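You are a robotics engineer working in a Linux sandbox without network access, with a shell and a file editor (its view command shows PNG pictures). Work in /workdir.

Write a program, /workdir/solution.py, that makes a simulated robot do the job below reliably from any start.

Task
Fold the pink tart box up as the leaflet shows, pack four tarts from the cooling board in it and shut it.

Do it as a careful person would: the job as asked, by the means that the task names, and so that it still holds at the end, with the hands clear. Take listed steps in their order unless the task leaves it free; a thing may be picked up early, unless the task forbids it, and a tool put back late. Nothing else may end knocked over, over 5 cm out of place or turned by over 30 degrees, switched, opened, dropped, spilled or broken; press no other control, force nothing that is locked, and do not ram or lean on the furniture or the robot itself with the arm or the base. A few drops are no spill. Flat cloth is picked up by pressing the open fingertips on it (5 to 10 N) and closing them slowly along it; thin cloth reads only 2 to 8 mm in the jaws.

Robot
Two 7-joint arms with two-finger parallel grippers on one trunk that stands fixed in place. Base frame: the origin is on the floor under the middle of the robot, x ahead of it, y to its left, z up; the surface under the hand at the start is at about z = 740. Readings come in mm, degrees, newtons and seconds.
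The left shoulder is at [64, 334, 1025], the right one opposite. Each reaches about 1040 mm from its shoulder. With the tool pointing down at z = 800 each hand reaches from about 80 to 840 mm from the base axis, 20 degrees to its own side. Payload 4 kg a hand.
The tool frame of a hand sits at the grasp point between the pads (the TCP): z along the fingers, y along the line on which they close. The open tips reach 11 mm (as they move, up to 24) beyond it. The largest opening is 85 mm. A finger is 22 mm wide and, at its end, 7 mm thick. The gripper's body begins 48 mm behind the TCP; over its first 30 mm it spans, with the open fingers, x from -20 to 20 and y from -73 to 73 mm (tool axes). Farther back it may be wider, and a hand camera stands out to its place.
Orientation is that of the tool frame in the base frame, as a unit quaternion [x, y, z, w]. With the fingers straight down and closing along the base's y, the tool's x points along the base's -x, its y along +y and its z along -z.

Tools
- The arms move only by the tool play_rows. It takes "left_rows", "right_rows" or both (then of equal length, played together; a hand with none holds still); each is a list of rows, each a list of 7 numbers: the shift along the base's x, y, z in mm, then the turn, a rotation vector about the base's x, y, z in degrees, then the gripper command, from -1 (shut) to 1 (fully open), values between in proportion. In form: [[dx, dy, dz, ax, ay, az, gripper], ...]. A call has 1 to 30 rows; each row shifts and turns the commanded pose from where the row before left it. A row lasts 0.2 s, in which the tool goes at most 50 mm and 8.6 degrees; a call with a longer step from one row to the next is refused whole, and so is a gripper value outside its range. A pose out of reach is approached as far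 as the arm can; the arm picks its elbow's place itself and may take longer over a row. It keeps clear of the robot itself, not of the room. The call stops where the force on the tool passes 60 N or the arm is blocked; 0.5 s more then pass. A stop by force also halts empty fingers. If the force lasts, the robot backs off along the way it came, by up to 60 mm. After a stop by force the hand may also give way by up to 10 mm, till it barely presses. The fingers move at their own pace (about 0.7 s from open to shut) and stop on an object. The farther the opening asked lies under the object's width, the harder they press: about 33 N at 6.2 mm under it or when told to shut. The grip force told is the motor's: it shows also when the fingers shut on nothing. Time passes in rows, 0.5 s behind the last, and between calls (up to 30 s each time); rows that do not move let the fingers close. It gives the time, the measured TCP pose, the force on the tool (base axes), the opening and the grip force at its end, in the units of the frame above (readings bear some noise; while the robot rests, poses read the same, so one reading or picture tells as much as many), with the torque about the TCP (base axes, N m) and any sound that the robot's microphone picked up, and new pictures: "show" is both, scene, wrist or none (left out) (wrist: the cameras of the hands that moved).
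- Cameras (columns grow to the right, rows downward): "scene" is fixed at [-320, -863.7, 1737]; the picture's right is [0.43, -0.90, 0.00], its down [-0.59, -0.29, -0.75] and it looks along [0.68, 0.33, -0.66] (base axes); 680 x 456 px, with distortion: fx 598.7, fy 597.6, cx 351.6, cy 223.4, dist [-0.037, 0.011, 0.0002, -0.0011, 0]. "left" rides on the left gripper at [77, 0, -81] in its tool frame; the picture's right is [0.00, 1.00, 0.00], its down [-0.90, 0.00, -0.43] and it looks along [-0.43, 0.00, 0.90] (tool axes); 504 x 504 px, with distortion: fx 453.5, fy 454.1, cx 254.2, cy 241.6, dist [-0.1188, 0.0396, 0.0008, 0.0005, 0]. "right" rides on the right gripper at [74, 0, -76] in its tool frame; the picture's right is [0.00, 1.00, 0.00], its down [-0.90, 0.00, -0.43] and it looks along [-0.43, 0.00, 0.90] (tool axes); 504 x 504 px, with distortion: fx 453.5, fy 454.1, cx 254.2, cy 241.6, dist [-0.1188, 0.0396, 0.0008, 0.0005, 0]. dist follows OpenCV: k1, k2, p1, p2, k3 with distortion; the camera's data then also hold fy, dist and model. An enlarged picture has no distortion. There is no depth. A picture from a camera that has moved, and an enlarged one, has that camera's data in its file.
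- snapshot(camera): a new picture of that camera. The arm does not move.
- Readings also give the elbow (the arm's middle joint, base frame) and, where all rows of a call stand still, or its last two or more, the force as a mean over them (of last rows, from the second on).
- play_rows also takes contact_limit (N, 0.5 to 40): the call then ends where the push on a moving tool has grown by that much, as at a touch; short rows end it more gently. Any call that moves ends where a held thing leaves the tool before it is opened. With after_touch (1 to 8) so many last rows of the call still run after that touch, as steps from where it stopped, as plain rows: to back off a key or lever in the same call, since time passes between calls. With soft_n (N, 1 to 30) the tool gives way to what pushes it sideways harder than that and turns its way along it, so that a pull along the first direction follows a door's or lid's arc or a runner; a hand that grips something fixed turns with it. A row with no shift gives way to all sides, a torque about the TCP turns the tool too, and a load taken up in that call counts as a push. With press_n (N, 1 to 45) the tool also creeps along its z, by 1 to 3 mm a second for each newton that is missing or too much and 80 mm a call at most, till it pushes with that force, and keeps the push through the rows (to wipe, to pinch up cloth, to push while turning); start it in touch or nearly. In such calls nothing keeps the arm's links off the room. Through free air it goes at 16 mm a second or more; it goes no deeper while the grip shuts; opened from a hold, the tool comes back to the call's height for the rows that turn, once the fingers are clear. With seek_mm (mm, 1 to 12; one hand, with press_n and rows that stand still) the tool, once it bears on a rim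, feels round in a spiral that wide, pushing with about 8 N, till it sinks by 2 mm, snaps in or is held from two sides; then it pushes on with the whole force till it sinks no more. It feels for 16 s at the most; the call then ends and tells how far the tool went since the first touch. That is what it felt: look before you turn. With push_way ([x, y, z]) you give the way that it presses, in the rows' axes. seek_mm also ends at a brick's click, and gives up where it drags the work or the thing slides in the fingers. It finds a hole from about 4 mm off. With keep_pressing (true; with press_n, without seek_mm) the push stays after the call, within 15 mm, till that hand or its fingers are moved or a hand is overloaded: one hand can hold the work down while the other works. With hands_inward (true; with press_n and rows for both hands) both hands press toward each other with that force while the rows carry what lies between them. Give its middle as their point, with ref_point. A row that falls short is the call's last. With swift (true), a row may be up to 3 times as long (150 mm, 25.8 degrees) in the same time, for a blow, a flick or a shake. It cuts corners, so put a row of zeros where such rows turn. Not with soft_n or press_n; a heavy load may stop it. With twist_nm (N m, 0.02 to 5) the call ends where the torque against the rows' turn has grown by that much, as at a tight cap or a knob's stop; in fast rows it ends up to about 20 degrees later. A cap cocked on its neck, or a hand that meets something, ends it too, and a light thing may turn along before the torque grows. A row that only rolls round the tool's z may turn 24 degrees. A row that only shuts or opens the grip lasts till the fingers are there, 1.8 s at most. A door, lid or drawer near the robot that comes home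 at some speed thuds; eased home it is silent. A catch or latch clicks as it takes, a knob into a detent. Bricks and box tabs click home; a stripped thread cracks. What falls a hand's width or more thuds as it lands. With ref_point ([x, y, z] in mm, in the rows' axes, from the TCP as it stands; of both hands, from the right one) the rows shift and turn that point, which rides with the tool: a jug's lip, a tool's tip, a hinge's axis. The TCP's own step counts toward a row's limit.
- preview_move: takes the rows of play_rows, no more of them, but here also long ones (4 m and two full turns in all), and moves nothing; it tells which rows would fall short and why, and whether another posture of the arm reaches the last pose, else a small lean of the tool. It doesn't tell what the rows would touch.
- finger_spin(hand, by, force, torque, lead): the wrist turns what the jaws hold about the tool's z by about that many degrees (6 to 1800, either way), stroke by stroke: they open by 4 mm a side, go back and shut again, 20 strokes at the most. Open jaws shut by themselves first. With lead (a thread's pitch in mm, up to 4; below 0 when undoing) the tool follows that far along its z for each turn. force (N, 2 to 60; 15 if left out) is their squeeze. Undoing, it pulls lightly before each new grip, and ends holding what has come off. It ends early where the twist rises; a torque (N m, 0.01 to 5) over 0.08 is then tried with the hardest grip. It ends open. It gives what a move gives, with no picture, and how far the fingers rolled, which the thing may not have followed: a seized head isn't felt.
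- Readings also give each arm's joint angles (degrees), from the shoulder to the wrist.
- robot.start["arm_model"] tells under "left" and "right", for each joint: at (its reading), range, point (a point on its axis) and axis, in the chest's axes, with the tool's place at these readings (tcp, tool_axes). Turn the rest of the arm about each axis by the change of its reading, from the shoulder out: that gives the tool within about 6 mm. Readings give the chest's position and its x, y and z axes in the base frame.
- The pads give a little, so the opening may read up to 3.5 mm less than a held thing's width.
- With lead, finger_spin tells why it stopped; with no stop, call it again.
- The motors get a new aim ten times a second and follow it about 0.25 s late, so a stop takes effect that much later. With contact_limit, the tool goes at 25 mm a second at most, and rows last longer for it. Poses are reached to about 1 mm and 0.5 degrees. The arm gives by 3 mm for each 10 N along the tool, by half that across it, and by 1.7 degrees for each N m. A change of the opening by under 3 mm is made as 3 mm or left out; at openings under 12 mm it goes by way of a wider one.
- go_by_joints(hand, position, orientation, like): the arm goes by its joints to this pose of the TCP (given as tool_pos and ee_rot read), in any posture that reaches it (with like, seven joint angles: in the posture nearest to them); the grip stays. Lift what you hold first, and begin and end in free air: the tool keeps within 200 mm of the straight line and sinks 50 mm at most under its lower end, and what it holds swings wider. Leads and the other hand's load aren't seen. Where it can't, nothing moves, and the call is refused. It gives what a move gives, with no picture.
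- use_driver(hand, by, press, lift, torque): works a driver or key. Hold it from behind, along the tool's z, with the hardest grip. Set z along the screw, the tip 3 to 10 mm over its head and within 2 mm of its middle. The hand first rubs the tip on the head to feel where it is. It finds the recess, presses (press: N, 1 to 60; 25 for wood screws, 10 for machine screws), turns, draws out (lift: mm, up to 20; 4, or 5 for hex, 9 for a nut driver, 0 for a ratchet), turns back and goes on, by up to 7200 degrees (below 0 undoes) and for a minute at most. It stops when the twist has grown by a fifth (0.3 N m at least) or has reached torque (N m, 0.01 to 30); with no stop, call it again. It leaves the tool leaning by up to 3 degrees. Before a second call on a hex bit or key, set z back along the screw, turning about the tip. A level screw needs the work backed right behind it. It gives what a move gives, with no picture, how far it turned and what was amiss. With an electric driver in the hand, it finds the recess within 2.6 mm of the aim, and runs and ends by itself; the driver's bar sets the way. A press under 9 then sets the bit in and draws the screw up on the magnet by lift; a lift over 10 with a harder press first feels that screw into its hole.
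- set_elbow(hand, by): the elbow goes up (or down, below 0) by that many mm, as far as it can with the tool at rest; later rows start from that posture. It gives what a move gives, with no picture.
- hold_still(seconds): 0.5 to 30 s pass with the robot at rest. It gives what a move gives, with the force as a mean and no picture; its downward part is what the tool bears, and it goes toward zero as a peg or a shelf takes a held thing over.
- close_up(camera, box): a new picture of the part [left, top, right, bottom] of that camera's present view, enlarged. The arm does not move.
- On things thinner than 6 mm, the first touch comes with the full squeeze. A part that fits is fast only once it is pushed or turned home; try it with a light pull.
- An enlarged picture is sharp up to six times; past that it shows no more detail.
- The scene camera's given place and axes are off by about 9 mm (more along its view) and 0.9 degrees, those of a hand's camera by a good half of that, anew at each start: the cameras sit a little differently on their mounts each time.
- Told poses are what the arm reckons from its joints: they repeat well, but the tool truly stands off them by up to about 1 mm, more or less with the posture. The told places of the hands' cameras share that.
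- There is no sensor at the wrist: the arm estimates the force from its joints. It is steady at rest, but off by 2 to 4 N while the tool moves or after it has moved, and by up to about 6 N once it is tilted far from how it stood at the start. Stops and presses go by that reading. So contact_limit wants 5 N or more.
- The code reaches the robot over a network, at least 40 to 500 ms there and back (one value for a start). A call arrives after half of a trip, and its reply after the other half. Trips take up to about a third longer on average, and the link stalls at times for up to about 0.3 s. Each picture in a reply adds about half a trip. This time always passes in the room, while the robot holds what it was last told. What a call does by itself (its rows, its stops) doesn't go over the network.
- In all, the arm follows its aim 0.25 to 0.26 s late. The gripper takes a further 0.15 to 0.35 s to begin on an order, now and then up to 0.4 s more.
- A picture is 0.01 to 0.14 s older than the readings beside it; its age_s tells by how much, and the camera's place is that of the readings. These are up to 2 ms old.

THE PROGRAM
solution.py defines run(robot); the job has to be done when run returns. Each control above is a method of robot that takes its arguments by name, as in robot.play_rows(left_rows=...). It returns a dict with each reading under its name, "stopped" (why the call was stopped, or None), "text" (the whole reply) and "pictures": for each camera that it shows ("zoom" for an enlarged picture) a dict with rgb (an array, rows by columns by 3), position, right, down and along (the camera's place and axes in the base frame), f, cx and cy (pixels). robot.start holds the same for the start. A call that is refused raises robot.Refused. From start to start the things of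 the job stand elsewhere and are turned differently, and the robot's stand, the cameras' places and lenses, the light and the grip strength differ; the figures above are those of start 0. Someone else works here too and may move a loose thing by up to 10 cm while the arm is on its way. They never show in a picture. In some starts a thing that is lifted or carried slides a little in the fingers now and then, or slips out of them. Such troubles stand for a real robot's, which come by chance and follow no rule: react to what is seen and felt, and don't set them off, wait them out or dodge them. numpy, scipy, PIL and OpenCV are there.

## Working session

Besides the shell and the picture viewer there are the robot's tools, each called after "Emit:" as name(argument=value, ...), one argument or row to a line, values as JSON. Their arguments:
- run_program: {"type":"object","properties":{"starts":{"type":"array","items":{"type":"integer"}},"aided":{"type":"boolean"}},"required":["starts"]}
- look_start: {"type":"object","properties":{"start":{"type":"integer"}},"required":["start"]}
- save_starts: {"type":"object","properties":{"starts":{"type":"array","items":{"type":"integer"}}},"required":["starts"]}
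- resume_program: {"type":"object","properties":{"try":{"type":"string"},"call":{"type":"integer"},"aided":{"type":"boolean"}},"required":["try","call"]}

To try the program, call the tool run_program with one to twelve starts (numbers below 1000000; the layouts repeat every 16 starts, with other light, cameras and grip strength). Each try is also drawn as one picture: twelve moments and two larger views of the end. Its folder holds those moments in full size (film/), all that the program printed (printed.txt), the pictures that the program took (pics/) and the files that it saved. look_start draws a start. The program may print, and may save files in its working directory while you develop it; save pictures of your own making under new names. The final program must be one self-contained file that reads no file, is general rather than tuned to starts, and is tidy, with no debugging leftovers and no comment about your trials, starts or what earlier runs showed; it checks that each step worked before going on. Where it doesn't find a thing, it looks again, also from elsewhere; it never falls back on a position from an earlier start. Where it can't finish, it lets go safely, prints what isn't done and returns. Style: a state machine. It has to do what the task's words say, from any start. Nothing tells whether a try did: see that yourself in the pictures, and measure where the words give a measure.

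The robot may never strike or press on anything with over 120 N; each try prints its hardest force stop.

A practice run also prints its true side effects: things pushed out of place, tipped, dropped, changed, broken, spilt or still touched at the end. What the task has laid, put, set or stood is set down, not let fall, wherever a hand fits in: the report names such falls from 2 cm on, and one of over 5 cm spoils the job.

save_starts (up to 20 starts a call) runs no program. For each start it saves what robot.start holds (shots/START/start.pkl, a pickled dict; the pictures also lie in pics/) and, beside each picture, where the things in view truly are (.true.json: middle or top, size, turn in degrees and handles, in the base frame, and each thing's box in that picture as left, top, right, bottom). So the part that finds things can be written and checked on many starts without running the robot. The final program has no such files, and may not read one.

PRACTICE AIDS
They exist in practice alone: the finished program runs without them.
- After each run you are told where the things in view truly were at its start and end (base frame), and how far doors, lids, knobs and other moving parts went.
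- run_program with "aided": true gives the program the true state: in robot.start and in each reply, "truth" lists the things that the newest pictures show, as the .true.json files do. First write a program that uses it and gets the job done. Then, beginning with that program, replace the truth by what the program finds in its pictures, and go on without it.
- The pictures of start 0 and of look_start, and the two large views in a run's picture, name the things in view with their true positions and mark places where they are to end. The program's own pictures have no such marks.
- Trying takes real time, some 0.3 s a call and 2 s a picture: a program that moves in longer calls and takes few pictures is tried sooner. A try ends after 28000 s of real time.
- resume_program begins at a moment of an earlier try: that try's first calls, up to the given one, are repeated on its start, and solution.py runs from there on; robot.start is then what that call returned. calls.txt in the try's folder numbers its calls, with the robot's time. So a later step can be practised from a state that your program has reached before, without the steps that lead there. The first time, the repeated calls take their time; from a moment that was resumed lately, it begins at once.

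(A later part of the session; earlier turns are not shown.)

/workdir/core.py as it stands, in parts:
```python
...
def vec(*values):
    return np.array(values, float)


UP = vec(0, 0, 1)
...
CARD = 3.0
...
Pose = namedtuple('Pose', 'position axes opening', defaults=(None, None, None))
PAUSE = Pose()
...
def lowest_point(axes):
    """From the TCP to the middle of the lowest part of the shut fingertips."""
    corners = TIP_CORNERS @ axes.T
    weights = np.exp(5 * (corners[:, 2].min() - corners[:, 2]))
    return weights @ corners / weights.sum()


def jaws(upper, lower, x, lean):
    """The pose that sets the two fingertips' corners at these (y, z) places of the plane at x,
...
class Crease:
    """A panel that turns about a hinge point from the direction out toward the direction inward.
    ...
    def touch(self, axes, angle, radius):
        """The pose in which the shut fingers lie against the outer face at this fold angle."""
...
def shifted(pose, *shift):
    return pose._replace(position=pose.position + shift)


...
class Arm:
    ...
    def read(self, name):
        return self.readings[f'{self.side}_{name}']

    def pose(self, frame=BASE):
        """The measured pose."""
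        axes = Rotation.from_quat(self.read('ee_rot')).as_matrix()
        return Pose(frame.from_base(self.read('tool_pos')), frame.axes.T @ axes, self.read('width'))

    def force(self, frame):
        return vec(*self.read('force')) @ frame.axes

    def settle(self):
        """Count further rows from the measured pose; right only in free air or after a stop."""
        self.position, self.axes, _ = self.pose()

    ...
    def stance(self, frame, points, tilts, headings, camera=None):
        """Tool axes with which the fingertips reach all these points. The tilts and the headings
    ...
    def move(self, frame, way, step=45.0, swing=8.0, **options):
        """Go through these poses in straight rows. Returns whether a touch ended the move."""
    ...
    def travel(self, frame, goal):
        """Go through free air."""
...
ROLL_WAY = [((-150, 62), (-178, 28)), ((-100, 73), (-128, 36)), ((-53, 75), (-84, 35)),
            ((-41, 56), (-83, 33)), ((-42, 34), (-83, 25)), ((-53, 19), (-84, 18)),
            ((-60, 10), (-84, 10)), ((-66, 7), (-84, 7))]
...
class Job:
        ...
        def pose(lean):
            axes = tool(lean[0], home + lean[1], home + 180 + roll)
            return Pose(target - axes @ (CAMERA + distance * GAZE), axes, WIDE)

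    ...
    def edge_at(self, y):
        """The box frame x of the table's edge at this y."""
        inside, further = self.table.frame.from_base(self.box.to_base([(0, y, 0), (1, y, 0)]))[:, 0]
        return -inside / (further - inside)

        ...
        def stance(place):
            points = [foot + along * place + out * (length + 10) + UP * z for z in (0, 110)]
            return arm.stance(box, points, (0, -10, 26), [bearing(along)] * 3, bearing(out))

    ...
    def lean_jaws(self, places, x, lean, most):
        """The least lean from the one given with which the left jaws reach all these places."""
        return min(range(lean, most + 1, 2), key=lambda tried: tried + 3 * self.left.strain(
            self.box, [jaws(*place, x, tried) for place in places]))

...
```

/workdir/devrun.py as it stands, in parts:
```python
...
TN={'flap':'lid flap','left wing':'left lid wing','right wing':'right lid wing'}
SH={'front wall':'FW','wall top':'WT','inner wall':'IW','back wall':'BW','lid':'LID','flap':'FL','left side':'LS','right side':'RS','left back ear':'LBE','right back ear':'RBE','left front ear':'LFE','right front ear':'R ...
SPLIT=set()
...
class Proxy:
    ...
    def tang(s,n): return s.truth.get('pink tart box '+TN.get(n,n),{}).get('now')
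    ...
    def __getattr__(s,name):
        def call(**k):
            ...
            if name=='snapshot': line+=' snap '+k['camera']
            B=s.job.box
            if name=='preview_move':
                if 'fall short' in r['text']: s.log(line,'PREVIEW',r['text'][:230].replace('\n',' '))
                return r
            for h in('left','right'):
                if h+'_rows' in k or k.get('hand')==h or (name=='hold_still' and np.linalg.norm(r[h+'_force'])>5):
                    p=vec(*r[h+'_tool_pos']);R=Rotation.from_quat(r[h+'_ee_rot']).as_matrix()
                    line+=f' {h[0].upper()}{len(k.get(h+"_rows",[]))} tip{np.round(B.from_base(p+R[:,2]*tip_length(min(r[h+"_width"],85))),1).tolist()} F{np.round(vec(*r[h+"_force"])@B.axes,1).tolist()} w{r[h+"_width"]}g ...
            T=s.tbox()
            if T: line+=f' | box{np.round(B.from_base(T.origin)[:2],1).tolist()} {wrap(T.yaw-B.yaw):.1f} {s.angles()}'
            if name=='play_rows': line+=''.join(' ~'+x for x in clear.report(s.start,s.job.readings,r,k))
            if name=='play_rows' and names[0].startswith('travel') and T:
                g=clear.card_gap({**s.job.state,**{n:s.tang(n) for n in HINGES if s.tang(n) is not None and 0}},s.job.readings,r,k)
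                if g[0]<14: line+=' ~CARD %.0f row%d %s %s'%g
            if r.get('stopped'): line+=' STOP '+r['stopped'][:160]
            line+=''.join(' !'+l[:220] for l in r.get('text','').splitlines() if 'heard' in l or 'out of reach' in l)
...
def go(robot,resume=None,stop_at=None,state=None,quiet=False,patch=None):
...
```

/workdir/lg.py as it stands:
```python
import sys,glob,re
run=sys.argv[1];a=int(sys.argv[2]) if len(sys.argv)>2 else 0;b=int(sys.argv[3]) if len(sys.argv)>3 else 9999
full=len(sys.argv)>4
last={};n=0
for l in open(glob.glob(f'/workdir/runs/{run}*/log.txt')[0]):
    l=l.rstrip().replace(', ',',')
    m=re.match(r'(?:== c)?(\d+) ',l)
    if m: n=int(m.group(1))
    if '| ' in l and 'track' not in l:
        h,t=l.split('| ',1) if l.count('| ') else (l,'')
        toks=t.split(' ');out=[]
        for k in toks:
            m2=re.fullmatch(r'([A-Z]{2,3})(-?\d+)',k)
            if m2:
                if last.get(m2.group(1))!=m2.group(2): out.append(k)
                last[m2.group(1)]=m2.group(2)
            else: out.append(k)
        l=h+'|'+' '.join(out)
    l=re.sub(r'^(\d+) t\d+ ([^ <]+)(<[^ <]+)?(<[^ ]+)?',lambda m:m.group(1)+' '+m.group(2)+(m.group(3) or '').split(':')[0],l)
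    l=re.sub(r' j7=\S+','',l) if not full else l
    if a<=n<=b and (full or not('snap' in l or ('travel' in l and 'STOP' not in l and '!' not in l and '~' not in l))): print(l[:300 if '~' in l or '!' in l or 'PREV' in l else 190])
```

View /workdir/runs/061_start8/film.png

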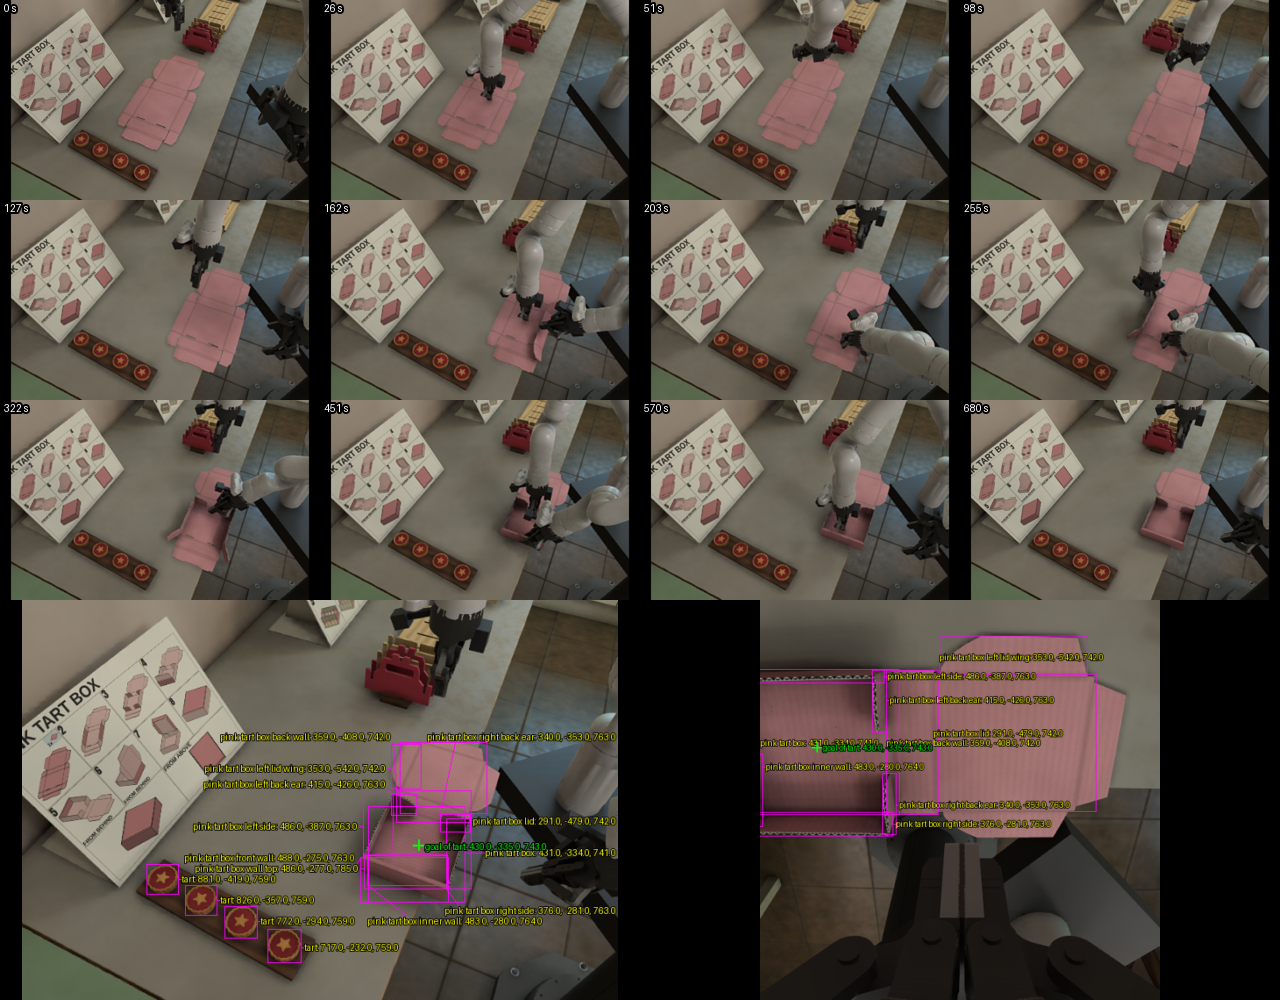

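```bash
cd /workdir && grep -h "^223 " runs/061_start10/log.txt | cut -c200-600; sed -n 221,225p runs/061_start10/calls.txt | cut -c1-200; python lg.py 061_start10 176 204 full | grep -v snap | cut -c1-175 | sed 's/ j7=[^ ]*//'; cat drv.py
```

```text
RBE90 RFE87 STOP stopped in row 15 (right hand): the force on the tool passed its limit at 60 N (the readings are from after the stop); the commanded pose is now the measured on
221 483.5 s play_rows
222 486.6 s play_rows
223 490.4 s play_rows
224 492.0 s play_rows
225 493.5 s play_rows
176 rise:798<look L2 tip[118.1,-156.6,114.6] F[-1.4,-1.8,-0.9] w0.0g35.7 |box[-2.1,0.9] -0.7
177 travel:754<look L4 tip[124.9,-61.0,194.3] F[-1.1,-1.0,-1.0] w84.9g0.1 |box[-2.1,0.9] -0.7
   track True 0.93 1.0s err[-0.7,0.0,0.9] -0.0  | est FW51
180 travel:754<approach L8 tip[10.1,-200.7,113.7] F[0.1,-0.1,-1.1] w44.0g0.0 |box[-1.4,-0.7] -0.0
181 tuck_inner_wall:1347<roll_front L3 tip[10.3,-169.7,47.6] F[-0.6,-1.4,-0.5] w44.0g0.1 |box[-1.4,-0.7] -0.0
182 tuck_inner_wall:1348<roll_front L18 tip[9.2,-66.4,52.3] F[-0.8,-2.9,2.0] w49.3g0.2 |box[-1.4,-0.7] -0.0 FW91 WT59 IW11 LFE90 RS86 RFE93
183 tuck_inner_wall:1350<roll_front L6 tip[9.0,-64.3,39.1] F[-1.8,-2.1,3.1] w43.1g1.0 |box[-1.4,-0.7] -0.0 WT92 IW12 LS89 RS90 RFE94
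184 tuck_inner_wall:1350<roll_front L5 tip[8.9,-67.8,29.6] F[-1.2,-0.7,5.6] w31.3g0.8 |box[-1.4,-0.7] -0.0 WT98 IW32 LS90 RFE92
185 tuck_inner_wall:1350<roll_front L4 tip[8.9,-70.5,21.6] F[-0.2,0.3,-1.1] w25.7g2.9 |box[-1.4,-0.7] -0.0 FW90 WT97 IW52 RFE90 STOP stopped in ro
186 tuck_inner_wall:1350<roll_front L4 tip[8.7,-73.9,21.6] F[3.8,1.0,9.2] w20.8g12.7 |box[-1.4,-0.7] -0.0 FW88 WT96 IW62
187 tuck_inner_wall:1351<roll_front L4 tip[8.7,-75.1,22.5] F[2.9,3.3,10.0] w18.0g40.2 |box[-1.4,-0.7] -0.0 WT86 IW77
188 tuck_inner_wall:1354<roll_front L6 tip[8.6,-78.0,23.1] F[3.0,-1.9,8.5] w12.7g44.1 |box[-1.4,-0.7] -0.0 FW89 WT72 IW102
189 tuck_inner_wall:1354<roll_front L5 tip[8.3,-77.9,23.2] F[1.7,3.4,5.9] w12.7g43.7 |box[-1.4,-0.7] -0.0 WT69 IW106
190 tuck_inner_wall:1354<roll_front L6 tip[8.2,-78.4,22.7] F[2.4,3.3,8.2] w11.2g43.6 |box[-1.4,-0.7] -0.0 FW90 WT70
191 tuck_inner_wall:1354<roll_front L5 tip[8.3,-79.1,22.5] F[2.7,-0.8,8.0] w9.3g43.9 |box[-1.4,-0.7] -0.0 IW110
192 tuck_inner_wall:1355<roll_front L5 tip[30.5,-81.0,85.2] F[-0.6,-1.2,-1.3] w35.3g0.1 |box[-1.4,-0.7] -0.0 IW108
193 travel:754<tuck_inner_wall L2 tip[-9.4,-78.1,81.7] F[-0.9,-0.7,-0.6] w0.0g34.3 |box[-1.4,-0.7] -0.0
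194 tuck_inner_wall:1360<roll_front L1 tip[-10.0,-76.6,53.9] F[0.6,0.1,0.4] w0.0g34.2 |box[-1.4,-0.7] -0.0
195 tuck_inner_wall:1361<roll_front L10 tip[-10.8,-76.9,53.3] F[6.9,-0.1,13.5] w0.0g34.1 |box[-1.4,-0.7] -0.0
196 rise:798<tuck_inner_wall L2 tip[-8.9,-77.7,74.9] F[-0.4,-0.9,-1.6] w0.0g34.1 |box[-1.4,-0.7] -0.0
197 travel:754<tuck_inner_wall L2 tip[-51.3,-78.1,83.9] F[-1.2,-0.6,0.0] w0.0g34.0 |box[-1.4,-0.7] -0.0
198 tuck_inner_wall:1360<roll_front L1 tip[-51.2,-77.9,54.0] F[-0.5,0.0,0.9] w0.0g34.2 |box[-1.4,-0.7] -0.0
199 tuck_inner_wall:1361<roll_front L10 tip[-51.4,-77.8,53.3] F[5.5,-1.3,14.3] w0.0g34.1 |box[-1.4,-0.7] -0.0
200 rise:798<tuck_inner_wall L2 tip[-50.1,-78.2,76.7] F[-0.8,-0.5,-0.2] w0.0g34.0 |box[-1.4,-0.7] -0.0
201 travel:754<tuck_inner_wall L3 tip[31.7,-77.9,82.3] F[-0.7,-0.7,-0.5] w0.0g34.2 |box[-1.4,-0.7] -0.0
202 tuck_inner_wall:1360<roll_front L1 tip[30.3,-78.5,53.9] F[-0.8,-0.9,0.9] w0.0g34.7 |box[-1.4,-0.7] -0.0
203 tuck_inner_wall:1361<roll_front L10 tip[30.4,-78.3,53.4] F[4.1,-1.9,13.2] w0.0g34.1 |box[-1.4,-0.7] -0.0
204 rise:798<tuck_inner_wall L2 tip[31.5,-77.9,78.9] F[0.2,-0.4,-1.0] w0.0g34.9 |box[-1.4,-0.7] -0.0
import sys;sys.path.insert(0,'/workdir')
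from devrun import go
def run(robot): go(robot,quiet=True)
```

```bash
cd /workdir && cat > roll.py <<'EOF'
import sys,glob,re
for f in sorted(sum((glob.glob(f'runs/{a}/log.txt') for a in sys.argv[1:]),[])):
    print(f.split('/')[1]);k=0;L=open(f).read().splitlines()
    for i,l in enumerate(L):
        if re.match(r'\d+ t\d+ tuck_inner_wall',l):
            k+=1
            if 'tuck_inner' not in L[i-1] or 'approach' in L[i-1]: k=1
            g=lambda n:(re.search(r'\b'+n+r'(-?\d+)',l.split('|')[-1]) or [0,'0'])[1]
            m=re.search(r'tip\[([^\]]*)\] F\[([^\]]*)\] (w\S+)',l)
            if 2<=k<=7 or 'click' in l: print('  ',l.split()[0],m[1].replace(' ',''),m[2].replace(' ',''),m[3],*[n+g(n) for n in('FW','WT','IW','LS','RS','LFE','RFE')],'STOP'*('STOP' in l),'click'*l.count('click'))
EOF
python roll.py '061_start[5678]' 061_start15
```

```text
061_start15
   184 9.8,-65.2,51.6 -1.4,-2.8,3.2 w50.4g0.3 FW91 WT59 IW12 LS86 RS86 LFE94 RFE94  
   185 9.6,-63.4,38.2 -2.4,-3.2,6.8 w44.0g1.3 FW91 WT92 IW13 LS90 RS90 LFE95 RFE95  
   186 10.1,-67.3,26.7 -2.6,-2.5,7.2 w31.6g1.5 FW91 WT98 IW35 LS91 RS91 LFE93 RFE93  
   187 10.0,-70.5,18.9 -4.6,-1.7,0.6 w25.2g2.9 FW91 WT98 IW54 LS91 RS91 LFE92 RFE92 STOP 
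   188 10.0,-70.8,17.4 -2.8,-0.4,5.3 w24.4g1.3 FW90 WT98 IW56 LS91 RS91 LFE90 RFE91  
   189 10.0,-72.3,16.9 -0.5,1.0,9.1 w23.2g12.1 FW89 WT97 IW60 LS91 RS91 LFE90 RFE90  
   197 -9.7,-78.1,52.7 -2.5,-2.3,3.1 w0.0g17.3 FW89 WT81 IW98 LS90 RS91 LFE90 RFE90  clickclick
061_start5
   185 9.6,-65.2,52.2 -2.6,-3.6,3.9 w50.0g0.4 FW91 WT59 IW12 LS87 RS85 LFE95 RFE95  
   186 9.1,-64.3,39.3 -1.0,-3.5,7.7 w44.9g1.4 FW91 WT90 IW12 LS89 RS89 LFE95 RFE95  
   187 8.7,-68.0,29.4 -1.2,-1.6,6.8 w32.8g2.5 FW91 WT98 IW30 LS91 RS91 LFE93 RFE93  
   188 9.5,-71.6,18.1 -1.4,-1.2,4.6 w26.0g4.3 FW90 WT97 IW54 LS91 RS91 LFE91 RFE90  
   189 9.4,-73.6,17.1 -1.6,1.2,7.5 w23.1g10.0 FW89 WT96 IW61 LS91 RS91 LFE90 RFE90  
   190 9.6,-74.0,17.3 -1.3,2.4,7.9 w21.6g18.3 FW89 WT92 IW68 LS91 RS91 LFE90 RFE90  
   198 -9.4,-77.9,52.2 1.7,0.6,3.7 w0.0g17.6 FW89 WT83 IW96 LS91 RS91 LFE90 RFE90  clickclick
061_start6
   174 10.7,-66.7,53.2 -3.5,-3.8,5.2 w49.3g0.1 FW91 WT58 IW12 LS87 RS85 LFE92 RFE94  
   175 10.6,-64.5,38.0 -3.0,-0.9,4.4 w40.0g0.4 FW91 WT95 IW12 LS90 RS90 LFE92 RFE94  
   176 10.7,-66.6,30.1 -0.3,0.6,4.7 w32.3g0.6 FW90 WT97 IW32 LS90 RS90 LFE90 RFE90 STOP 
   177 9.1,-71.1,20.0 -1.7,1.8,7.6 w23.2g3.3 FW90 WT98 IW56 LS90 RS90 LFE90 RFE90  
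   178 9.1,-72.5,20.1 0.1,1.6,9.6 w21.6g17.9 FW88 WT96 IW62 LS90 RS90 LFE90 RFE90  
   179 9.1,-73.8,20.0 0.2,4.2,9.9 w19.2g32.2 FW88 WT87 IW76 LS90 RS90 LFE90 RFE90  
   187 -9.7,-78.3,52.8 0.5,-0.5,6.0 w0.0g27.8 FW89 WT82 IW97 LS90 RS90 LFE90 RFE90  clickclick
061_start7
   189 9.2,-66.5,52.9 -1.2,-4.4,3.7 w49.3g0.2 FW91 WT56 IW12 LS86 RS85 LFE93 RFE94  
   190 9.3,-63.5,40.0 -1.4,-2.4,3.8 w43.2g0.9 FW91 WT89 IW12 LS89 RS89 LFE95 RFE95  
   191 8.8,-68.0,32.8 1.3,-2.1,5.9 w30.1g1.7 FW91 WT98 IW27 LS91 RS91 LFE93 RFE93  
   192 8.2,-70.8,23.5 -0.4,-2.5,5.3 w24.8g2.4 FW91 WT98 IW49 LS91 RS91 LFE92 RFE92  
   193 7.9,-72.4,21.8 0.3,-1.5,6.0 w21.6g9.7 FW90 WT98 IW58 LS91 RS91 LFE90 RFE90  
   194 8.2,-73.8,21.9 0.6,0.4,6.2 w20.3g25.0 FW88 WT96 IW62 LS91 RS91 LFE90 RFE90  
   230 9.7,-66.4,48.4 -2.8,-4.0,0.4 w48.0g0.7 FW83 WT55 IW56 LS90 RS90 LFE89 RFE89  
   231 9.1,-64.6,35.4 -1.0,-2.9,1.6 w42.4g1.4 FW85 WT59 IW58 LS90 RS90 LFE89 RFE89  
   232 9.4,-69.3,24.7 -1.3,-2.2,1.6 w29.6g0.9 FW87 WT73 IW72 LS90 RS90 LFE89 RFE89  
   233 9.8,-72.2,15.4 0.3,0.2,0.2 w24.0g1.0 FW88 WT80 IW80 LS90 RS90 LFE90 RFE90  
   234 9.4,-73.8,13.7 1.1,1.9,2.0 w19.2g2.3 FW88 WT80 IW86 LS90 RS90 LFE90 RFE90  
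   235 9.0,-77.9,14.5 2.1,0.8,1.9 w9.1g22.8 FW90 WT70 IW110 LS90 RS90 LFE90 RFE90  
   242 -9.6,-77.9,52.7 -0.5,-1.7,-0.1 w0.0g22.3 FW89 WT81 IW98 LS90 RS90 LFE90 RFE90  clickclick
061_start8
   190 10.0,-65.5,51.2 -2.3,-2.8,1.6 w47.3g0.6 FW91 WT62 IW12 LS87 RS86 LFE93 RFE94  
   191 11.1,-63.2,36.7 -0.9,0.5,1.7 w42.7g1.9 FW91 WT95 IW10 LS90 RS90 LFE91 RFE91  
   192 10.0,-67.9,29.1 -0.5,0.7,4.1 w31.2g1.8 FW91 WT98 IW33 LS90 RS90 LFE90 RFE90  
   193 10.0,-71.3,18.0 -0.7,-0.4,-0.4 w23.5g4.0 FW90 WT97 IW58 LS90 RS90 LFE90 RFE90 STOP 
   194 9.7,-73.1,18.2 2.7,0.4,6.8 w22.1g17.5 FW89 WT95 IW64 LS90 RS90 LFE90 RFE90  
   195 9.6,-78.7,19.2 1.3,-2.1,7.5 w9.6g22.7 FW90 WT70 IW110 LS90 RS90 LFE90 RFE90  
   202 -10.0,-77.7,52.9 -0.1,2.4,2.5 w0.0g35.1 FW89 WT81 IW98 LS90 RS90 LFE90 RFE90  clickclick
```

```bash
cd /workdir && python lg.py 061_start7 194 228 | cut -c1-150 | sed 's/tuck_inner_wall//;s/<roll_front//' | grep -v "^[0-9]* rise"; python lg.py 061_start7 235 243 | cut -c1-150 | sed 's/tuck_inner_wall//;s/<roll_front//'; python lg.py 061_start5 190 199 | cut -c1-150 | sed 's/tuck_inner_wall//;s/<roll_front//'
```

```text
194 :1351 L4 tip[8.2,-73.8,21.9] F[0.6,0.4,6.2] w20.3g25.0 |box[-1.7,-0.2] 0.2 FW88 WT96 IW62
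195 :1354 L6 tip[8.1,-75.7,22.5] F[-0.7,-2.9,5.6] w16.3g29.5 |box[-1.7,-0.2] 0.2 WT82 IW84
196 :1354 L5 tip[8.2,-77.4,22.9] F[0.4,-1.6,5.6] w14.1g24.6 |box[-1.7,-0.2] 0.2 FW89 WT74 IW96
197 :1354 L6 tip[8.0,-77.1,23.0] F[0.1,-1.6,6.0] w14.1g23.6 |box[-1.7,-0.2] 0.2 IW97
198 :1354 L5 tip[8.1,-77.0,23.0] F[-0.8,-2.1,6.7] w13.6g23.2 |box[-1.7,-0.2] 0.2 FW90 WT72 IW99
199 :1355 L5 tip[30.9,-79.2,85.0] F[0.4,-1.9,0.4] w34.7g0.0 |box[-1.7,-0.2] 0.2 FW52 WT56 IW56 LFE88 RS90 RFE88
201 :1360 L1 tip[-10.3,-77.4,53.6] F[-0.5,-1.1,-0.8] w0.0g24.4 |box[-1.7,-0.2] 0.2 FW50 WT60 IW60
202 :1361 L10 tip[-10.9,-77.0,50.4] F[7.0,-1.8,13.3] w0.0g20.1 |box[-1.7,-0.2] 0.2 WT62 IW62 RS91
205 :1360 L1 tip[-49.9,-78.6,51.5] F[0.4,-1.1,-0.2] w0.0g23.6 |box[-1.7,-0.2] 0.2 FW48 WT61 IW62 LFE87 RFE87
206 :1361 L10 tip[-51.9,-78.9,50.4] F[7.8,-3.0,14.3] w0.0g20.3 |box[-1.7,-0.2] 0.2 WT62 LFE88 RS91 RFE88
209 :1360 L1 tip[30.7,-78.0,52.6] F[-0.2,-1.8,-0.2] w0.0g24.3 |box[-1.7,-0.2] 0.2 WT61 IW61
210 :1361 L10 tip[30.0,-78.0,50.7] F[7.0,-2.1,13.3] w0.0g19.9 |box[-1.7,-0.2] 0.2 WT62 IW62 RFE88
   track True 0.78 3.8s err[-0.6,0.8,0.4] 0.4 WT60/56 IW96/56 RFE90/87 | est FW49 WT60 IW96
FAILURE roll_front the tabs did not catch in their slots
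== c217 t436 roll_front err[0.1,1.5,0.4] 0.4 WT60/56 IW96/56 RFE90/87 edge 46,41 |
   track True 0.87 0.3s err[-1.0,0.2,0.4] 0.3 WT60/56 IW96/56 LFE92/88 RFE90/87 | est
222 touches:714<press_down R2 tip[10.7,37.5,8.2] F[-1.7,2.4,0.8] w0.0g23.5 |box[-1.0,0.2] 0.3
223 press_down:1186<hold R6 tip[10.1,36.6,3.7] F[5.3,7.1,35.6] w0.0g20.0 |box[-1.0,0.2] 0.3
224 press_down:1188<hold R3 tip[10.1,36.5,3.6] F[1.5,3.9,31.5] w0.0g20.2 |box[-1.0,0.2] 0.3
   track True 0.78 0.3s err[-1.3,1.1,0.4] 0.3 WT59/56 IW96/56 LFE92/88 RFE90/87 | est
235 :1351 L4 tip[9.0,-77.9,14.5] F[2.1,0.8,1.9] w9.1g22.8 |box[-1.3,1.1] 0.3 FW90 WT70 IW110
236 :1354 L6 tip[9.0,-77.0,14.5] F[-2.5,0.7,0.9] w11.2g27.2 |box[-1.3,1.1] 0.3 WT69 IW109
237 :1354 L5 tip[9.0,-76.4,14.7] F[-0.5,2.8,0.7] w13.6g29.8 |box[-1.3,1.1] 0.3 FW89 WT66 IW108
238 :1354 L6 tip[9.3,-77.2,14.5] F[-0.4,1.6,-0.1] w11.2g27.6 |box[-2.0,0.4] 0.3 FW90 WT70 IW107
239 :1354 L5 tip[9.1,-78.1,14.5] F[-0.2,1.3,-0.3] w9.1g22.9 |box[-2.0,0.4] 0.3 WT72 IW109
240 :1355 L5 tip[30.8,-80.3,83.5] F[0.6,-1.4,-0.4] w35.2g0.0 |box[-2.0,0.4] 0.3 WT75 IW104
242 :1360 L1 tip[-9.6,-77.9,52.7] F[-0.5,-1.7,-0.1] w0.0g22.3 |box[-2.0,0.4] 0.3 FW89 WT81 IW98 !heard: click,click
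243 :1361 L10 tip[-10.6,-76.6,51.3] F[6.2,-2.3,14.0] w0.0g19.7 |box[-2.0,0.4] 0.3 FW91 WT82 IW97
190 :1351 L4 tip[9.6,-74.0,17.3] F[-1.3,2.4,7.9] w21.6g18.3 |box[-0.1,-1.3] 0.0 WT92 IW68
191 :1354 L6 tip[9.3,-76.3,18.0] F[-1.9,-0.5,7.3] w18.0g14.3 |box[-0.1,-1.3] 0.0 FW88 WT82 IW83
192 :1354 L5 tip[9.5,-77.5,18.1] F[-0.9,-1.2,5.3] w16.0g21.9 |box[-0.1,-1.3] 0.0 FW89 WT77 IW92
193 :1354 L6 tip[9.3,-77.2,18.1] F[1.2,-1.0,7.5] w15.6g21.3 |box[-0.1,-1.3] 0.0 WT76 IW93
194 :1354 L5 tip[9.2,-78.1,18.2] F[-1.1,-3.9,6.2] w12.8g20.9 |box[-0.1,-1.3] 0.0 FW90 WT70 IW104
195 :1355 L5 tip[30.9,-79.1,84.8] F[-1.1,-0.3,0.4] w35.5g0.0 |box[-0.1,-1.3] 0.0 WT78 IW101
196 lift_elbow:789<travel L0 tip[30.9,-78.7,84.4] F[-0.9,-0.2,1.2] w35.5g0.1 |box[-0.1,-1.3] 0.0 IW100 !left hand out of reach,approached as far as th
198 :1360 L1 tip[-9.4,-77.9,52.2] F[1.7,0.6,3.7] w0.0g17.6 |box[-0.1,-1.3] 0.0 FW89 WT83 IW96 !heard: click,click
199 :1361 L10 tip[-10.7,-77.7,51.5] F[5.6,1.0,13.7] w0.0g12.0 |box[-0.8,-2.1] 0.0
```

```bash
cd /workdir && cat > solution.py <<'EOF'
import sys;sys.path.insert(0,'/workdir')
from devrun import *
def patch(j):
    def exp():
        arm,box=j.left,j.box;arm.settle();arm.opening=0
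        p=j.robot
        def say(t): print(t,np.round(arm.pose(box).position,1),np.round(arm.force(box),1),arm.clicks,*[f'{n}{p.tang(n):.1f}' for n in('front wall','wall top','inner wall','left side','right side','left front ear','right front ear')])
        arm.clicks=0
        axes = arm.stance(box, [(0, -78, 47), (0, -78, 80)], (30, 24, 46), (0, -20, 20))
        seat = Pose(vec(0, -78, 47) - lowest_point(axes), axes, 0)
        arm.travel(box, shifted(seat, 0, 0, 30));arm.move(box,[seat]);say('seat')
        for n in (14,20,28):
            arm.move(box, [PAUSE] * 10, press_n=n, push_way=[0, 0, -1]);say(f'press{n}')
            if arm.clicks: raise Done
        raise Done
    j.fold_back_wall=exp
def run(robot): go(robot,resume=('061_start10',207),quiet=True,patch=patch)
EOF
```

```text
(no output)
```

Emit:
resume_program(
  try="061_start10",
  call=204,
  aided=true,
)

```text
start 10: the program ran to its end; ended at 460 s after 5 calls; force stops 0; side effects: tart box is still touched; tart box roll is still touched; picture: runs/062_start10/film.png
truly, at the start (base frame, mm): pink tart box middle [564.0, -453.0, 741.0], turned 141.0 degrees; tart middle [765.0, -262.0, 759.0], turned 71.0 degrees; pink tart box inside top [563.0, -454.0, 743.0], turned 141.0 degrees; tart middle [719.0, -193.0, 759.0], turned 108.0 degrees; tart middle [674.0, -124.0, 759.0], turned 145.0 degrees; tart middle [811.0, -331.0, 759.0], turned 34.0 degrees; pink tart box right back ear middle [424.0, -471.0, 741.0], turned to 0.0 degrees (shut 90.0, open 0.0); pink tart box right lid wing middle [367.0, -556.0, 741.0], turned to 0.0 degrees (shut 90.0, open 0.0); pink tart box right side middle [488.0, -391.0, 741.0], turned to 0.0 degrees (shut 90.0, open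 0.0); pink tart box back wall middle [499.0, -533.0, 741.0], turned to -0.0 degrees (shut 90.0, open 0.0); pink tart box lid middle [438.0, -610.0, 741.0], turned to 0.0 degrees (shut 90.0, open 0.0); crate end middle [287.0, -731.0, 810.0], turned -135.0 degrees; pink tart box lid flap middle [379.0, -682.0, 741.0], turned to 0.0 degrees (shut 90.0, open 0.0); pink tart box right front ear middle [554.0, -309.0, 741.0], turned to -0.0 degrees (shut 90.0, open 0.0); pink tart box left back ear middle [576.0, -594.0, 741.0], turned to 0.0 degrees (shut 90.0, open 0.0); pink tart box left lid wing middle [505.0, -667.0, 741.0], turned to 0.0 degrees (shut 90.0, open 0.0)
truly, at the end (base frame, mm): pink tart box middle [440.0, -338.0, 741.0], turned 131.0 degrees; tart middle [765.0, -262.0, 759.0], turned 71.0 degrees; pink tart box inside top [438.0, -339.0, 743.0], turned 131.0 degrees; tart middle [719.0, -193.0, 759.0], turned 108.0 degrees; tart middle [674.0, -124.0, 759.0], turned 145.0 degrees; tart middle [811.0, -331.0, 759.0], turned 34.0 degrees; pink tart box wall top middle [499.0, -286.0, 786.0], turned to 70.4 degrees (shut 90.0, open 0.0); pink tart box inner wall middle [495.0, -289.0, 766.0], turned to 106.7 degrees (shut 90.0, open 0.0); pink tart box front wall middle [501.0, -284.0, 763.0], turned to 89.6 degrees (shut 90.0, open 0.0); pink tart box right back ear middle [347.0, -350.0, 763.0], turned to 90.5 degrees (shut 90.0, open 0.0); pink tart box back wall middle [362.0, -406.0, 742.0], turned to 0.4 degrees (shut 90.0, open 0.0); pink tart box right front ear middle [466.0, -249.0, 763.0], turned to 89.6 degrees (shut 90.0, open 0.0); pink tart box left back ear middle [416.0, -428.0, 763.0], turned to 91.9 degrees (shut 90.0, open 0.0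); pink tart box right side middle [389.0, -281.0, 763.0], turned to 90.4 degrees (shut 90.0, open 0.0); pink tart box left side middle [490.0, -395.0, 763.0], turned to 90.0 degrees (shut 90.0, open 0.0); pink tart box lid middle [289.0, -471.0, 742.0], turned to -0.5 degrees (shut 90.0, open 0.0)
truly, parts that move: pink tart box right back ear turns from 90 (shut) to 0 (open) degrees: 0 at the start, -61.7 to 155.2 on the way, 90.5 at the end; pink tart box right lid wing turns from 90 (shut) to 0 (open) degrees: 0 at the start, 0 to 0 on the way, -0 at the end; pink tart box right side turns from 90 (shut) to 0 (open) degrees: 0 at the start, 0 to 155.3 on the way, 90.4 at the end; pink tart box back wall turns from 90 (shut) to 0 (open) degrees: -0 at the start, -0 to 0.4 on the way, 0.4 at the end; pink tart box lid turns from 90 (shut) to 0 (open) degrees: 0 at the start, -0.5 to 0 on the way, -0.5 at the end; pink tart box lid flap turns from 90 (shut) to 0 (open) degrees: 0 at the start, 0 to 0 on the way, 0 at the end; pink tart box right front ear turns from 90 (shut) to 0 (open) degrees: -0 at the start, -61.7 to 144.2 on the way, 89.6 at the end; pink tart box left back ear turns from 90 (shut) to 0 (open) degrees: 0 at the start, -67.1 to 158.2 on the way, 91.9 at the end
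seat [  1.9 -77.6  75. ] [-0.3 -0.9  3.2] 0 front wall89.6 wall top70.1 inner wall107.3 left side90.0 right side90.4 left front ear89.6 right front ear89.6
press14 [  2.1 -77.6  74.5] [ 5.1 -1.6 14.1] 0 front wall89.6 wall top70.1 inner wall107.2 left side90.0 right side90.4 left front ear89.6 right front ear89.6
press20 [  1.7 -77.7  74.3] [ 8.3 -2.1 20.1] 0 front wall89.6 wall top70.2 inner wall107.0 left side90.0 right side90.4 left front ear89.6 right front ear89.6
press28 [  1.1 -77.8  74.2] [11.4 -2.2 27.3] 0 front wall89.6 wall top70.4 inner wall106.8 left side90.0 right side90.4 left front ear89.6 right front ear89.6
end c212 t460 real 7s err[-1.7, -0.1, 0.9] -0.7 WT84/70 IW96/107 | FW90 WT70 IW107 LS90 LBE92 LFE90 RS90 RBE90 RFE90
```

```bash
cd /workdir && cat > solution.py <<'EOF'
import sys;sys.path.insert(0,'/workdir')
from devrun import *
def patch(j):
    def exp():
        arm,box=j.left,j.box;arm.settle();arm.opening=0
        p=j.robot
        def say(t): print(t,np.round(arm.pose(box).position,1),np.round(arm.force(box),1),arm.read('width'),arm.clicks,*[f'{p.tang(n):.1f}' for n in('front wall','wall top','inner wall')])
        arm.clicks=0
        lean=j.lean_jaws(ROLL_WAY, 20, 30, 42)
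        low=jaws((-66,7),(-88,7),20,lean)
        arm.travel(box,shifted(low,20,0,70));arm.move(box,[shifted(low,0,0,50),low,PAUSE],step=20);say('low')
        for w in (17,13,9,0):
            arm.move(box,[Pose(opening=w)]+[PAUSE]*3);say(f'w{w}')
        for dz in (-3,-6,0):
            arm.move(box,[shifted(low,0,0,dz)._replace(opening=0)]+[PAUSE]*2);say(f'dz{dz}')
        for w in (13,17,30):
            arm.move(box,[Pose(opening=w)]+[PAUSE]*3);say(f'w{w}')
        arm.move(box,[shifted(low,20,0,70)._replace(opening=35)]);say('up')
        axes = arm.stance(box, [(0, -78, 47), (0, -78, 80)], (30, 24, 46), (0, -20, 20))
        seat = Pose(vec(0, -78, 47) - lowest_point(axes), axes, 0)
        arm.travel(box, shifted(seat, 0, 0, 30));arm.move(box,[seat]);say('seat')
        arm.move(box, [PAUSE] * 10, press_n=14, push_way=[0, 0, -1]);say(f'press')
        raise Done
    j.fold_back_wall=exp
def run(robot): go(robot,resume=('061_start10',207),quiet=True,patch=patch)
EOF
```

```text
(no output)
```

Emit:
resume_program(
  try="061_start10",
  call=204,
  aided=true,
)

```text
start 10: the program ran to its end; ended at 480 s after 16 calls; force stops 0; side effects: tart box is still touched; tart box roll is still touched; picture: runs/063_start10/film.png
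truly, at the start (base frame, mm): pink tart box middle [564.0, -453.0, 741.0], turned 141.0 degrees; tart middle [765.0, -262.0, 759.0], turned 71.0 degrees; pink tart box inside top [563.0, -454.0, 743.0], turned 141.0 degrees; tart middle [719.0, -193.0, 759.0], turned 108.0 degrees; tart middle [674.0, -124.0, 759.0], turned 145.0 degrees; tart middle [811.0, -331.0, 759.0], turned 34.0 degrees; pink tart box right back ear middle [424.0, -471.0, 741.0], turned to 0.0 degrees (shut 90.0, open 0.0); pink tart box right lid wing middle [367.0, -556.0, 741.0], turned to 0.0 degrees (shut 90.0, open 0.0); pink tart box right side middle [488.0, -391.0, 741.0], turned to 0.0 degrees (shut 90.0, open 0.0); pink tart box back wall middle [499.0, -533.0, 741.0], turned to -0.0 degrees (shut 90.0, open 0.0); pink tart box lid middle [438.0, -610.0, 741.0], turned to 0.0 degrees (shut 90.0, open 0.0); crate end middle [287.0, -731.0, 810.0], turned -135.0 degrees; pink tart box lid flap middle [379.0, -682.0, 741.0], turned to 0.0 degrees (shut 90.0, open 0.0); pink tart box right front ear middle [554.0, -309.0, 741.0], turned to -0.0 degrees (shut 90.0, open 0.0); pink tart box left back ear middle [576.0, -594.0, 741.0], turned to 0.0 degrees (shut 90.0, open 0.0); pink tart box left lid wing middle [505.0, -667.0, 741.0], turned to 0.0 degrees (shut 90.0, open 0.0)
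truly, at the end (base frame, mm): pink tart box middle [440.0, -338.0, 741.0], turned 132.0 degrees; tart middle [765.0, -262.0, 759.0], turned 71.0 degrees; pink tart box inside top [438.0, -339.0, 743.0], turned 132.0 degrees; tart middle [719.0, -193.0, 759.0], turned 108.0 degrees; tart middle [674.0, -124.0, 759.0], turned 145.0 degrees; tart middle [811.0, -331.0, 759.0], turned 34.0 degrees; pink tart box wall top middle [498.0, -286.0, 785.0], turned to 81.3 degrees (shut 90.0, open 0.0); pink tart box inner wall middle [495.0, -288.0, 764.0], turned to 97.7 degrees (shut 90.0, open 0.0); pink tart box front wall middle [501.0, -284.0, 763.0], turned to 90.4 degrees (shut 90.0, open 0.0); pink tart box right back ear middle [347.0, -351.0, 763.0], turned to 90.5 degrees (shut 90.0, open 0.0); pink tart box back wall middle [362.0, -406.0, 742.0], turned to 0.5 degrees (shut 90.0, open 0.0); pink tart box left back ear middle [416.0, -428.0, 763.0], turned to 91.9 degrees (shut 90.0, open 0.0); pink tart box right side middle [389.0, -281.0, 763.0], turned to 90.4 degrees (shut 90.0, open 0.0); pink tart box left side middle [490.0, -395.0, 763.0], turned to 90.0 degrees (shut 90.0, open 0.0); pink tart box lid middle [289.0, -471.0, 742.0], turned to -0.5 degrees (shut 90.0, open 0.0); pink tart box right lid wing middle [228.0, -407.0, 742.0], turned to -0.0 degrees (shut 90.0, open 0.0)
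truly, parts that move: pink tart box right back ear turns from 90 (shut) to 0 (open) degrees: 0 at the start, 0 to 90.6 on the way, 90.5 at the end; pink tart box right lid wing turns from 90 (shut) to 0 (open) degrees: 0 at the start, 0 to 0 on the way, -0 at the end; pink tart box right side turns from 90 (shut) to 0 (open) degrees: 0 at the start, 0 to 90.4 on the way, 90.4 at the end; pink tart box back wall turns from 90 (shut) to 0 (open) degrees: -0 at the start, -0 to 0.5 on the way, 0.5 at the end; pink tart box lid turns from 90 (shut) to 0 (open) degrees: 0 at the start, -0.5 to 0 on the way, -0.5 at the end; pink tart box lid flap turns from 90 (shut) to 0 (open) degrees: 0 at the start, 0 to 0 on the way, 0 at the end; pink tart box right front ear turns from 90 (shut) to 0 (open) degrees: -0 at the start, -0 to -0 on the way, -0 at the end; pink tart box left back ear turns from 90 (shut) to 0 (open) degrees: 0 at the start, 0 to 91.9 on the way, 91.9 at the end
low [ 22.8 -76.9  33.8] [ 0.4 -0.3 -1.4] 22.0 0 89.6 70.0 107.4
w17 [ 22.7 -77.6  33.9] [ 0.  -0.1 -1.8] 16.7 0 89.6 70.0 107.3
w13 [ 23.  -77.4  32.9] [ 0.2  0.6 -1.1] 12.7 0 89.6 70.0 107.3
w9 [ 22.7 -78.2  33.3] [-0.  -3.5 -0.8] 9.3 0 90.0 70.8 109.3
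w0 [ 22.6 -78.2  33.3] [-0.2 -3.2 -0.6] 9.3 0 90.0 71.2 108.9
dz-3 [ 22.6 -78.2  33.3] [ 1.7 -3.1  2.3] 9.3 0 90.0 71.3 108.9
dz-6 [ 22.6 -78.2  33.2] [ 4.  -3.4  6.2] 9.3 0 90.0 71.4 108.7
dz0 [ 22.4 -78.2  33.2] [-0.2 -3.2 -0.8] 9.3 0 89.9 71.5 108.6
w13 [ 22.1 -77.2  34.1] [-0.6 -0.7 -0.4] 12.4 0 89.6 74.7 104.1
w17 [ 22.8 -77.4  33.2] [-1.1 -0.6 -0.4] 16.4 0 89.6 75.3 103.4
w30 [ 22.5 -77.3  33.5] [-0.9  0.3  0.1] 29.4 0 89.6 75.5 103.2
up [ 42.8 -77.2 103. ] [-0.7 -1.  -0.3] 34.4 0 89.5 75.7 103.1
seat [  3.  -78.4  73.9] [-0.2  0.1 -0.1] 0.0 2 89.4 80.8 98.1
press [  1.7 -77.   73. ] [ 6.3 -0.7 13.8] 0.0 2 90.4 81.3 97.7
end c223 t480 real 19s err[-1.7, -0.1, 0.9] 0.3 WT84/81 | FW90 WT81 IW98 LS90 LBE92 LFE90 RS90 RBE90 RFE90
```

```bash
cd /workdir && cat > solution.py <<'EOF'
import sys;sys.path.insert(0,'/workdir')
from devrun import *
def patch(j):
    def exp():
        arm,box=j.left,j.box;arm.settle();j.right.settle();arm.opening=0
        p=j.robot
        def say(t): print(t,np.round(arm.pose(box).position,1),np.round(arm.force(box),1),np.round(j.right.pose(box).position,1),np.round(j.right.force(box),1),np.round(arm.read('joint angles')),*[f'{p.tang(n):.1f}' for n in('back wall','lid','right back ear','right side')])
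        axes=arm.pose(box).axes;y=81.5;radii,ends,length=(32, 30), (68, 62), 44
        outermost = max(ends[0], j.edge_at(y + radii[0]) + 17)
        def at(angle):
            x = np.interp(angle, (25, 60), (outermost, ends[1]))
            crease = Crease((x, y, CARD / 2), (0,1,0), UP, length, right=77)
            return crease.touch(axes, angle, np.interp(angle, (0, 60), radii))._replace(opening=0)
        say('start');print(np.round(axes,2))
        for a in np.linspace(0, 94.5, 14)[1::2]:
            try: arm.move(box,[at(a-7.27),at(a)],step=9)
            except Failure as e: print(e);say(a);break
            say(round(a))
        raise Done
    j.fold_back_wall=exp
def run(robot): go(robot,resume=('061_start10',207),quiet=True,patch=patch)
EOF
```

```text
(no output)
```

Emit:
resume_program(
  try="061_start10",
  call=222,
  aided=true,
)

```text
start 10: the program ran to its end; ended at 495 s after 7 calls; force stops 0; side effects: tart box is still touched; tart box back is still touched; tart box right dust is still touched; tart box does not stay where it was left; picture: runs/064_start10/film.png
truly, at the start (base frame, mm): pink tart box middle [564.0, -453.0, 741.0], turned 141.0 degrees; tart middle [765.0, -262.0, 759.0], turned 71.0 degrees; pink tart box inside top [563.0, -454.0, 743.0], turned 141.0 degrees; tart middle [719.0, -193.0, 759.0], turned 108.0 degrees; tart middle [674.0, -124.0, 759.0], turned 145.0 degrees; tart middle [811.0, -331.0, 759.0], turned 34.0 degrees; pink tart box right back ear middle [424.0, -471.0, 741.0], turned to 0.0 degrees (shut 90.0, open 0.0); pink tart box right lid wing middle [367.0, -556.0, 741.0], turned to 0.0 degrees (shut 90.0, open 0.0); pink tart box right side middle [488.0, -391.0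, 741.0], turned to 0.0 degrees (shut 90.0, open 0.0); pink tart box back wall middle [499.0, -533.0, 741.0], turned to -0.0 degrees (shut 90.0, open 0.0); pink tart box lid middle [438.0, -610.0, 741.0], turned to 0.0 degrees (shut 90.0, open 0.0); crate end middle [287.0, -731.0, 810.0], turned -135.0 degrees; pink tart box lid flap middle [379.0, -682.0, 741.0], turned to 0.0 degrees (shut 90.0, open 0.0); pink tart box right front ear middle [554.0, -309.0, 741.0], turned to -0.0 degrees (shut 90.0, open 0.0); pink tart box left back ear middle [576.0, -594.0, 741.0], turned to 0.0 degrees (shut 90.0, open 0.0); pink tart box left lid wing middle [505.0, -667.0, 741.0], turned to 0.0 degrees (shut 90.0, open 0.0)
truly, at the end (base frame, mm): pink tart box middle [445.0, -336.0, 745.0], turned 132.0 degrees; tart middle [765.0, -262.0, 759.0], turned 71.0 degrees; pink tart box inside top [444.0, -337.0, 747.0], turned 132.0 degrees; tart middle [719.0, -193.0, 759.0], turned 108.0 degrees; tart middle [674.0, -124.0, 759.0], turned 145.0 degrees; tart middle [811.0, -331.0, 759.0], turned 34.0 degrees; pink tart box right back ear middle [353.0, -349.0, 770.0], turned to 90.5 degrees (shut 90.0, open 0.0); pink tart box inner wall middle [510.0, -278.0, 785.0], turned to 63.4 degrees (shut 90.0, open 0.0); pink tart box left front ear middle [538.0, -319.0, 763.0], turned to 87.1 degrees (shut 90.0, open 0.0); pink tart box left side middle [497.0, -392.0, 767.0], turned to 90.0 degrees (shut 90.0, open 0.0); pink tart box front wall middle [516.0, -272.0, 758.0], turned to 52.1 degrees (shut 90.0, open 0.0); pink tart box right lid wing middle [255.0, -390.0, 809.0], turned to -9.7 degrees (shut 90.0, open 0.0); pink tart box right front ear middle [472.0, -246.0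, 763.0], turned to 87.4 degrees (shut 90.0, open 0.0); pink tart box wall top middle [526.0, -263.0, 778.0], turned to 54.2 degrees (shut 90.0, open 0.0); pink tart box right side middle [395.0, -279.0, 767.0], turned to 90.3 degrees (shut 90.0, open 0.0); pink tart box back wall middle [377.0, -397.0, 768.0], turned to 61.4 degrees (shut 90.0, open 0.0)
truly, parts that move: pink tart box right back ear turns from 90 (shut) to 0 (open) degrees: 0 at the start, 0 to 90.6 on the way, 90.5 at the end; pink tart box right lid wing turns from 90 (shut) to 0 (open) degrees: 0 at the start, -9.7 to 0 on the way, -9.7 at the end; pink tart box right side turns from 90 (shut) to 0 (open) degrees: 0 at the start, 0 to 90.4 on the way, 90.3 at the end; pink tart box back wall turns from 90 (shut) to 0 (open) degrees: -0 at the start, -0 to 61.4 on the way, 61.4 at the end; pink tart box lid turns from 90 (shut) to 0 (open) degrees: 0 at the start, -46.3 to 0 on the way, -46.3 at the end; pink tart box lid flap turns from 90 (shut) to 0 (open) degrees: 0 at the start, 0 to 0 on the way, 0 at the end; pink tart box right front ear turns from 90 (shut) to 0 (open) degrees: -0 at the start, -0 to 87.4 on the way, 87.4 at the end; pink tart box left back ear turns from 90 (shut) to 0 (open) degrees: 0 at the start, 0 to 91.9 on the way, 91.9 at the end
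start [ 89.6 113.2 -10.8] [-1.6 -1.  -0.8] [-11.4 -24.4  28.1] [ 1.5  4.1 32.1] [  68.   74.  -31.   88.  126.   66. -140.] 0.2 -0.2 90.5 90.3
[[-0.52 -0.18 -0.83]
 [-0.1   0.98 -0.15]
 [ 0.85  0.   -0.53]]
7 [ 88.4 122.1  -1.3] [ 0.  -2.1 -2.1] [-11.4 -24.5  28.1] [ 1.5  4.  32.2] [  69.   73.  -32.   87.  125.   66. -139.] 4.7 -1.1 90.5 90.3
22 [ 88.7 125.2   5.1] [ 0.2 -2.2 -5.3] [-11.5 -24.4  28.1] [ 1.5  4.1 32.3] [  69.   72.  -32.   87.  124.   65. -138.] 12.9 -1.0 90.5 90.3
36 [ 86.7 124.8  13.4] [ 1.  -1.6 -9.2] [-11.9 -24.4  28.3] [ 0.4  4.6 32.3] [  69.   71.  -32.   87.  123.   65. -137.] 24.6 -8.6 90.5 90.3
51 [ 86.1 122.5  18.7] [  2.3   3.7 -11.4] [-12.4 -24.5  28.4] [ 0.8  4.  34.3] [  68.   70.  -32.   88.  123.   64. -137.] 33.2 -13.3 90.5 90.3
65 [ 85.4 118.8  24.8] [  3.1   5.6 -10.8] [-13.6 -26.2  29.2] [ 1.   2.3 35.8] [  67.   70.  -33.   89.  124.   64. -137.] 37.2 -16.8 90.5 90.3
80 [ 87.1 112.6  30.5] [  4.4   8.4 -10.8] [-13.9 -28.1  29.7] [-0.5 -2.6 31. ] [  66.   68.  -33.   91.  124.   63. -137.] 44.9 -26.1 90.5 90.3
94 [ 87.8 104.   37.8] [  5.4   9.5 -10.3] [-14.5 -29.6  30.4] [-0.8 -3.8 32.9] [  65.   67.  -33.   92.  125.   63. -138.] 61.2 -46.3 90.5 90.3
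end c214 t495 real 5s err[-3.5, -5.2, 0.9] 0.3 FW90/52 WT84/54 IW96/63 BW0/61 LID0/-46 RW0/-10 | FW52 WT54 IW63 BW61 LID-46 LS90 LBE92 LFE90 RS90 RBE90 RFE90 RW-10
```

```bash
cd /workdir && python -c "
import cv2
im=cv2.imread('runs/064_start10/film.png');print(im.shape);cv2.imwrite('v/s.png',im[600:])"
```

```text
(1000, 1280, 3)
```

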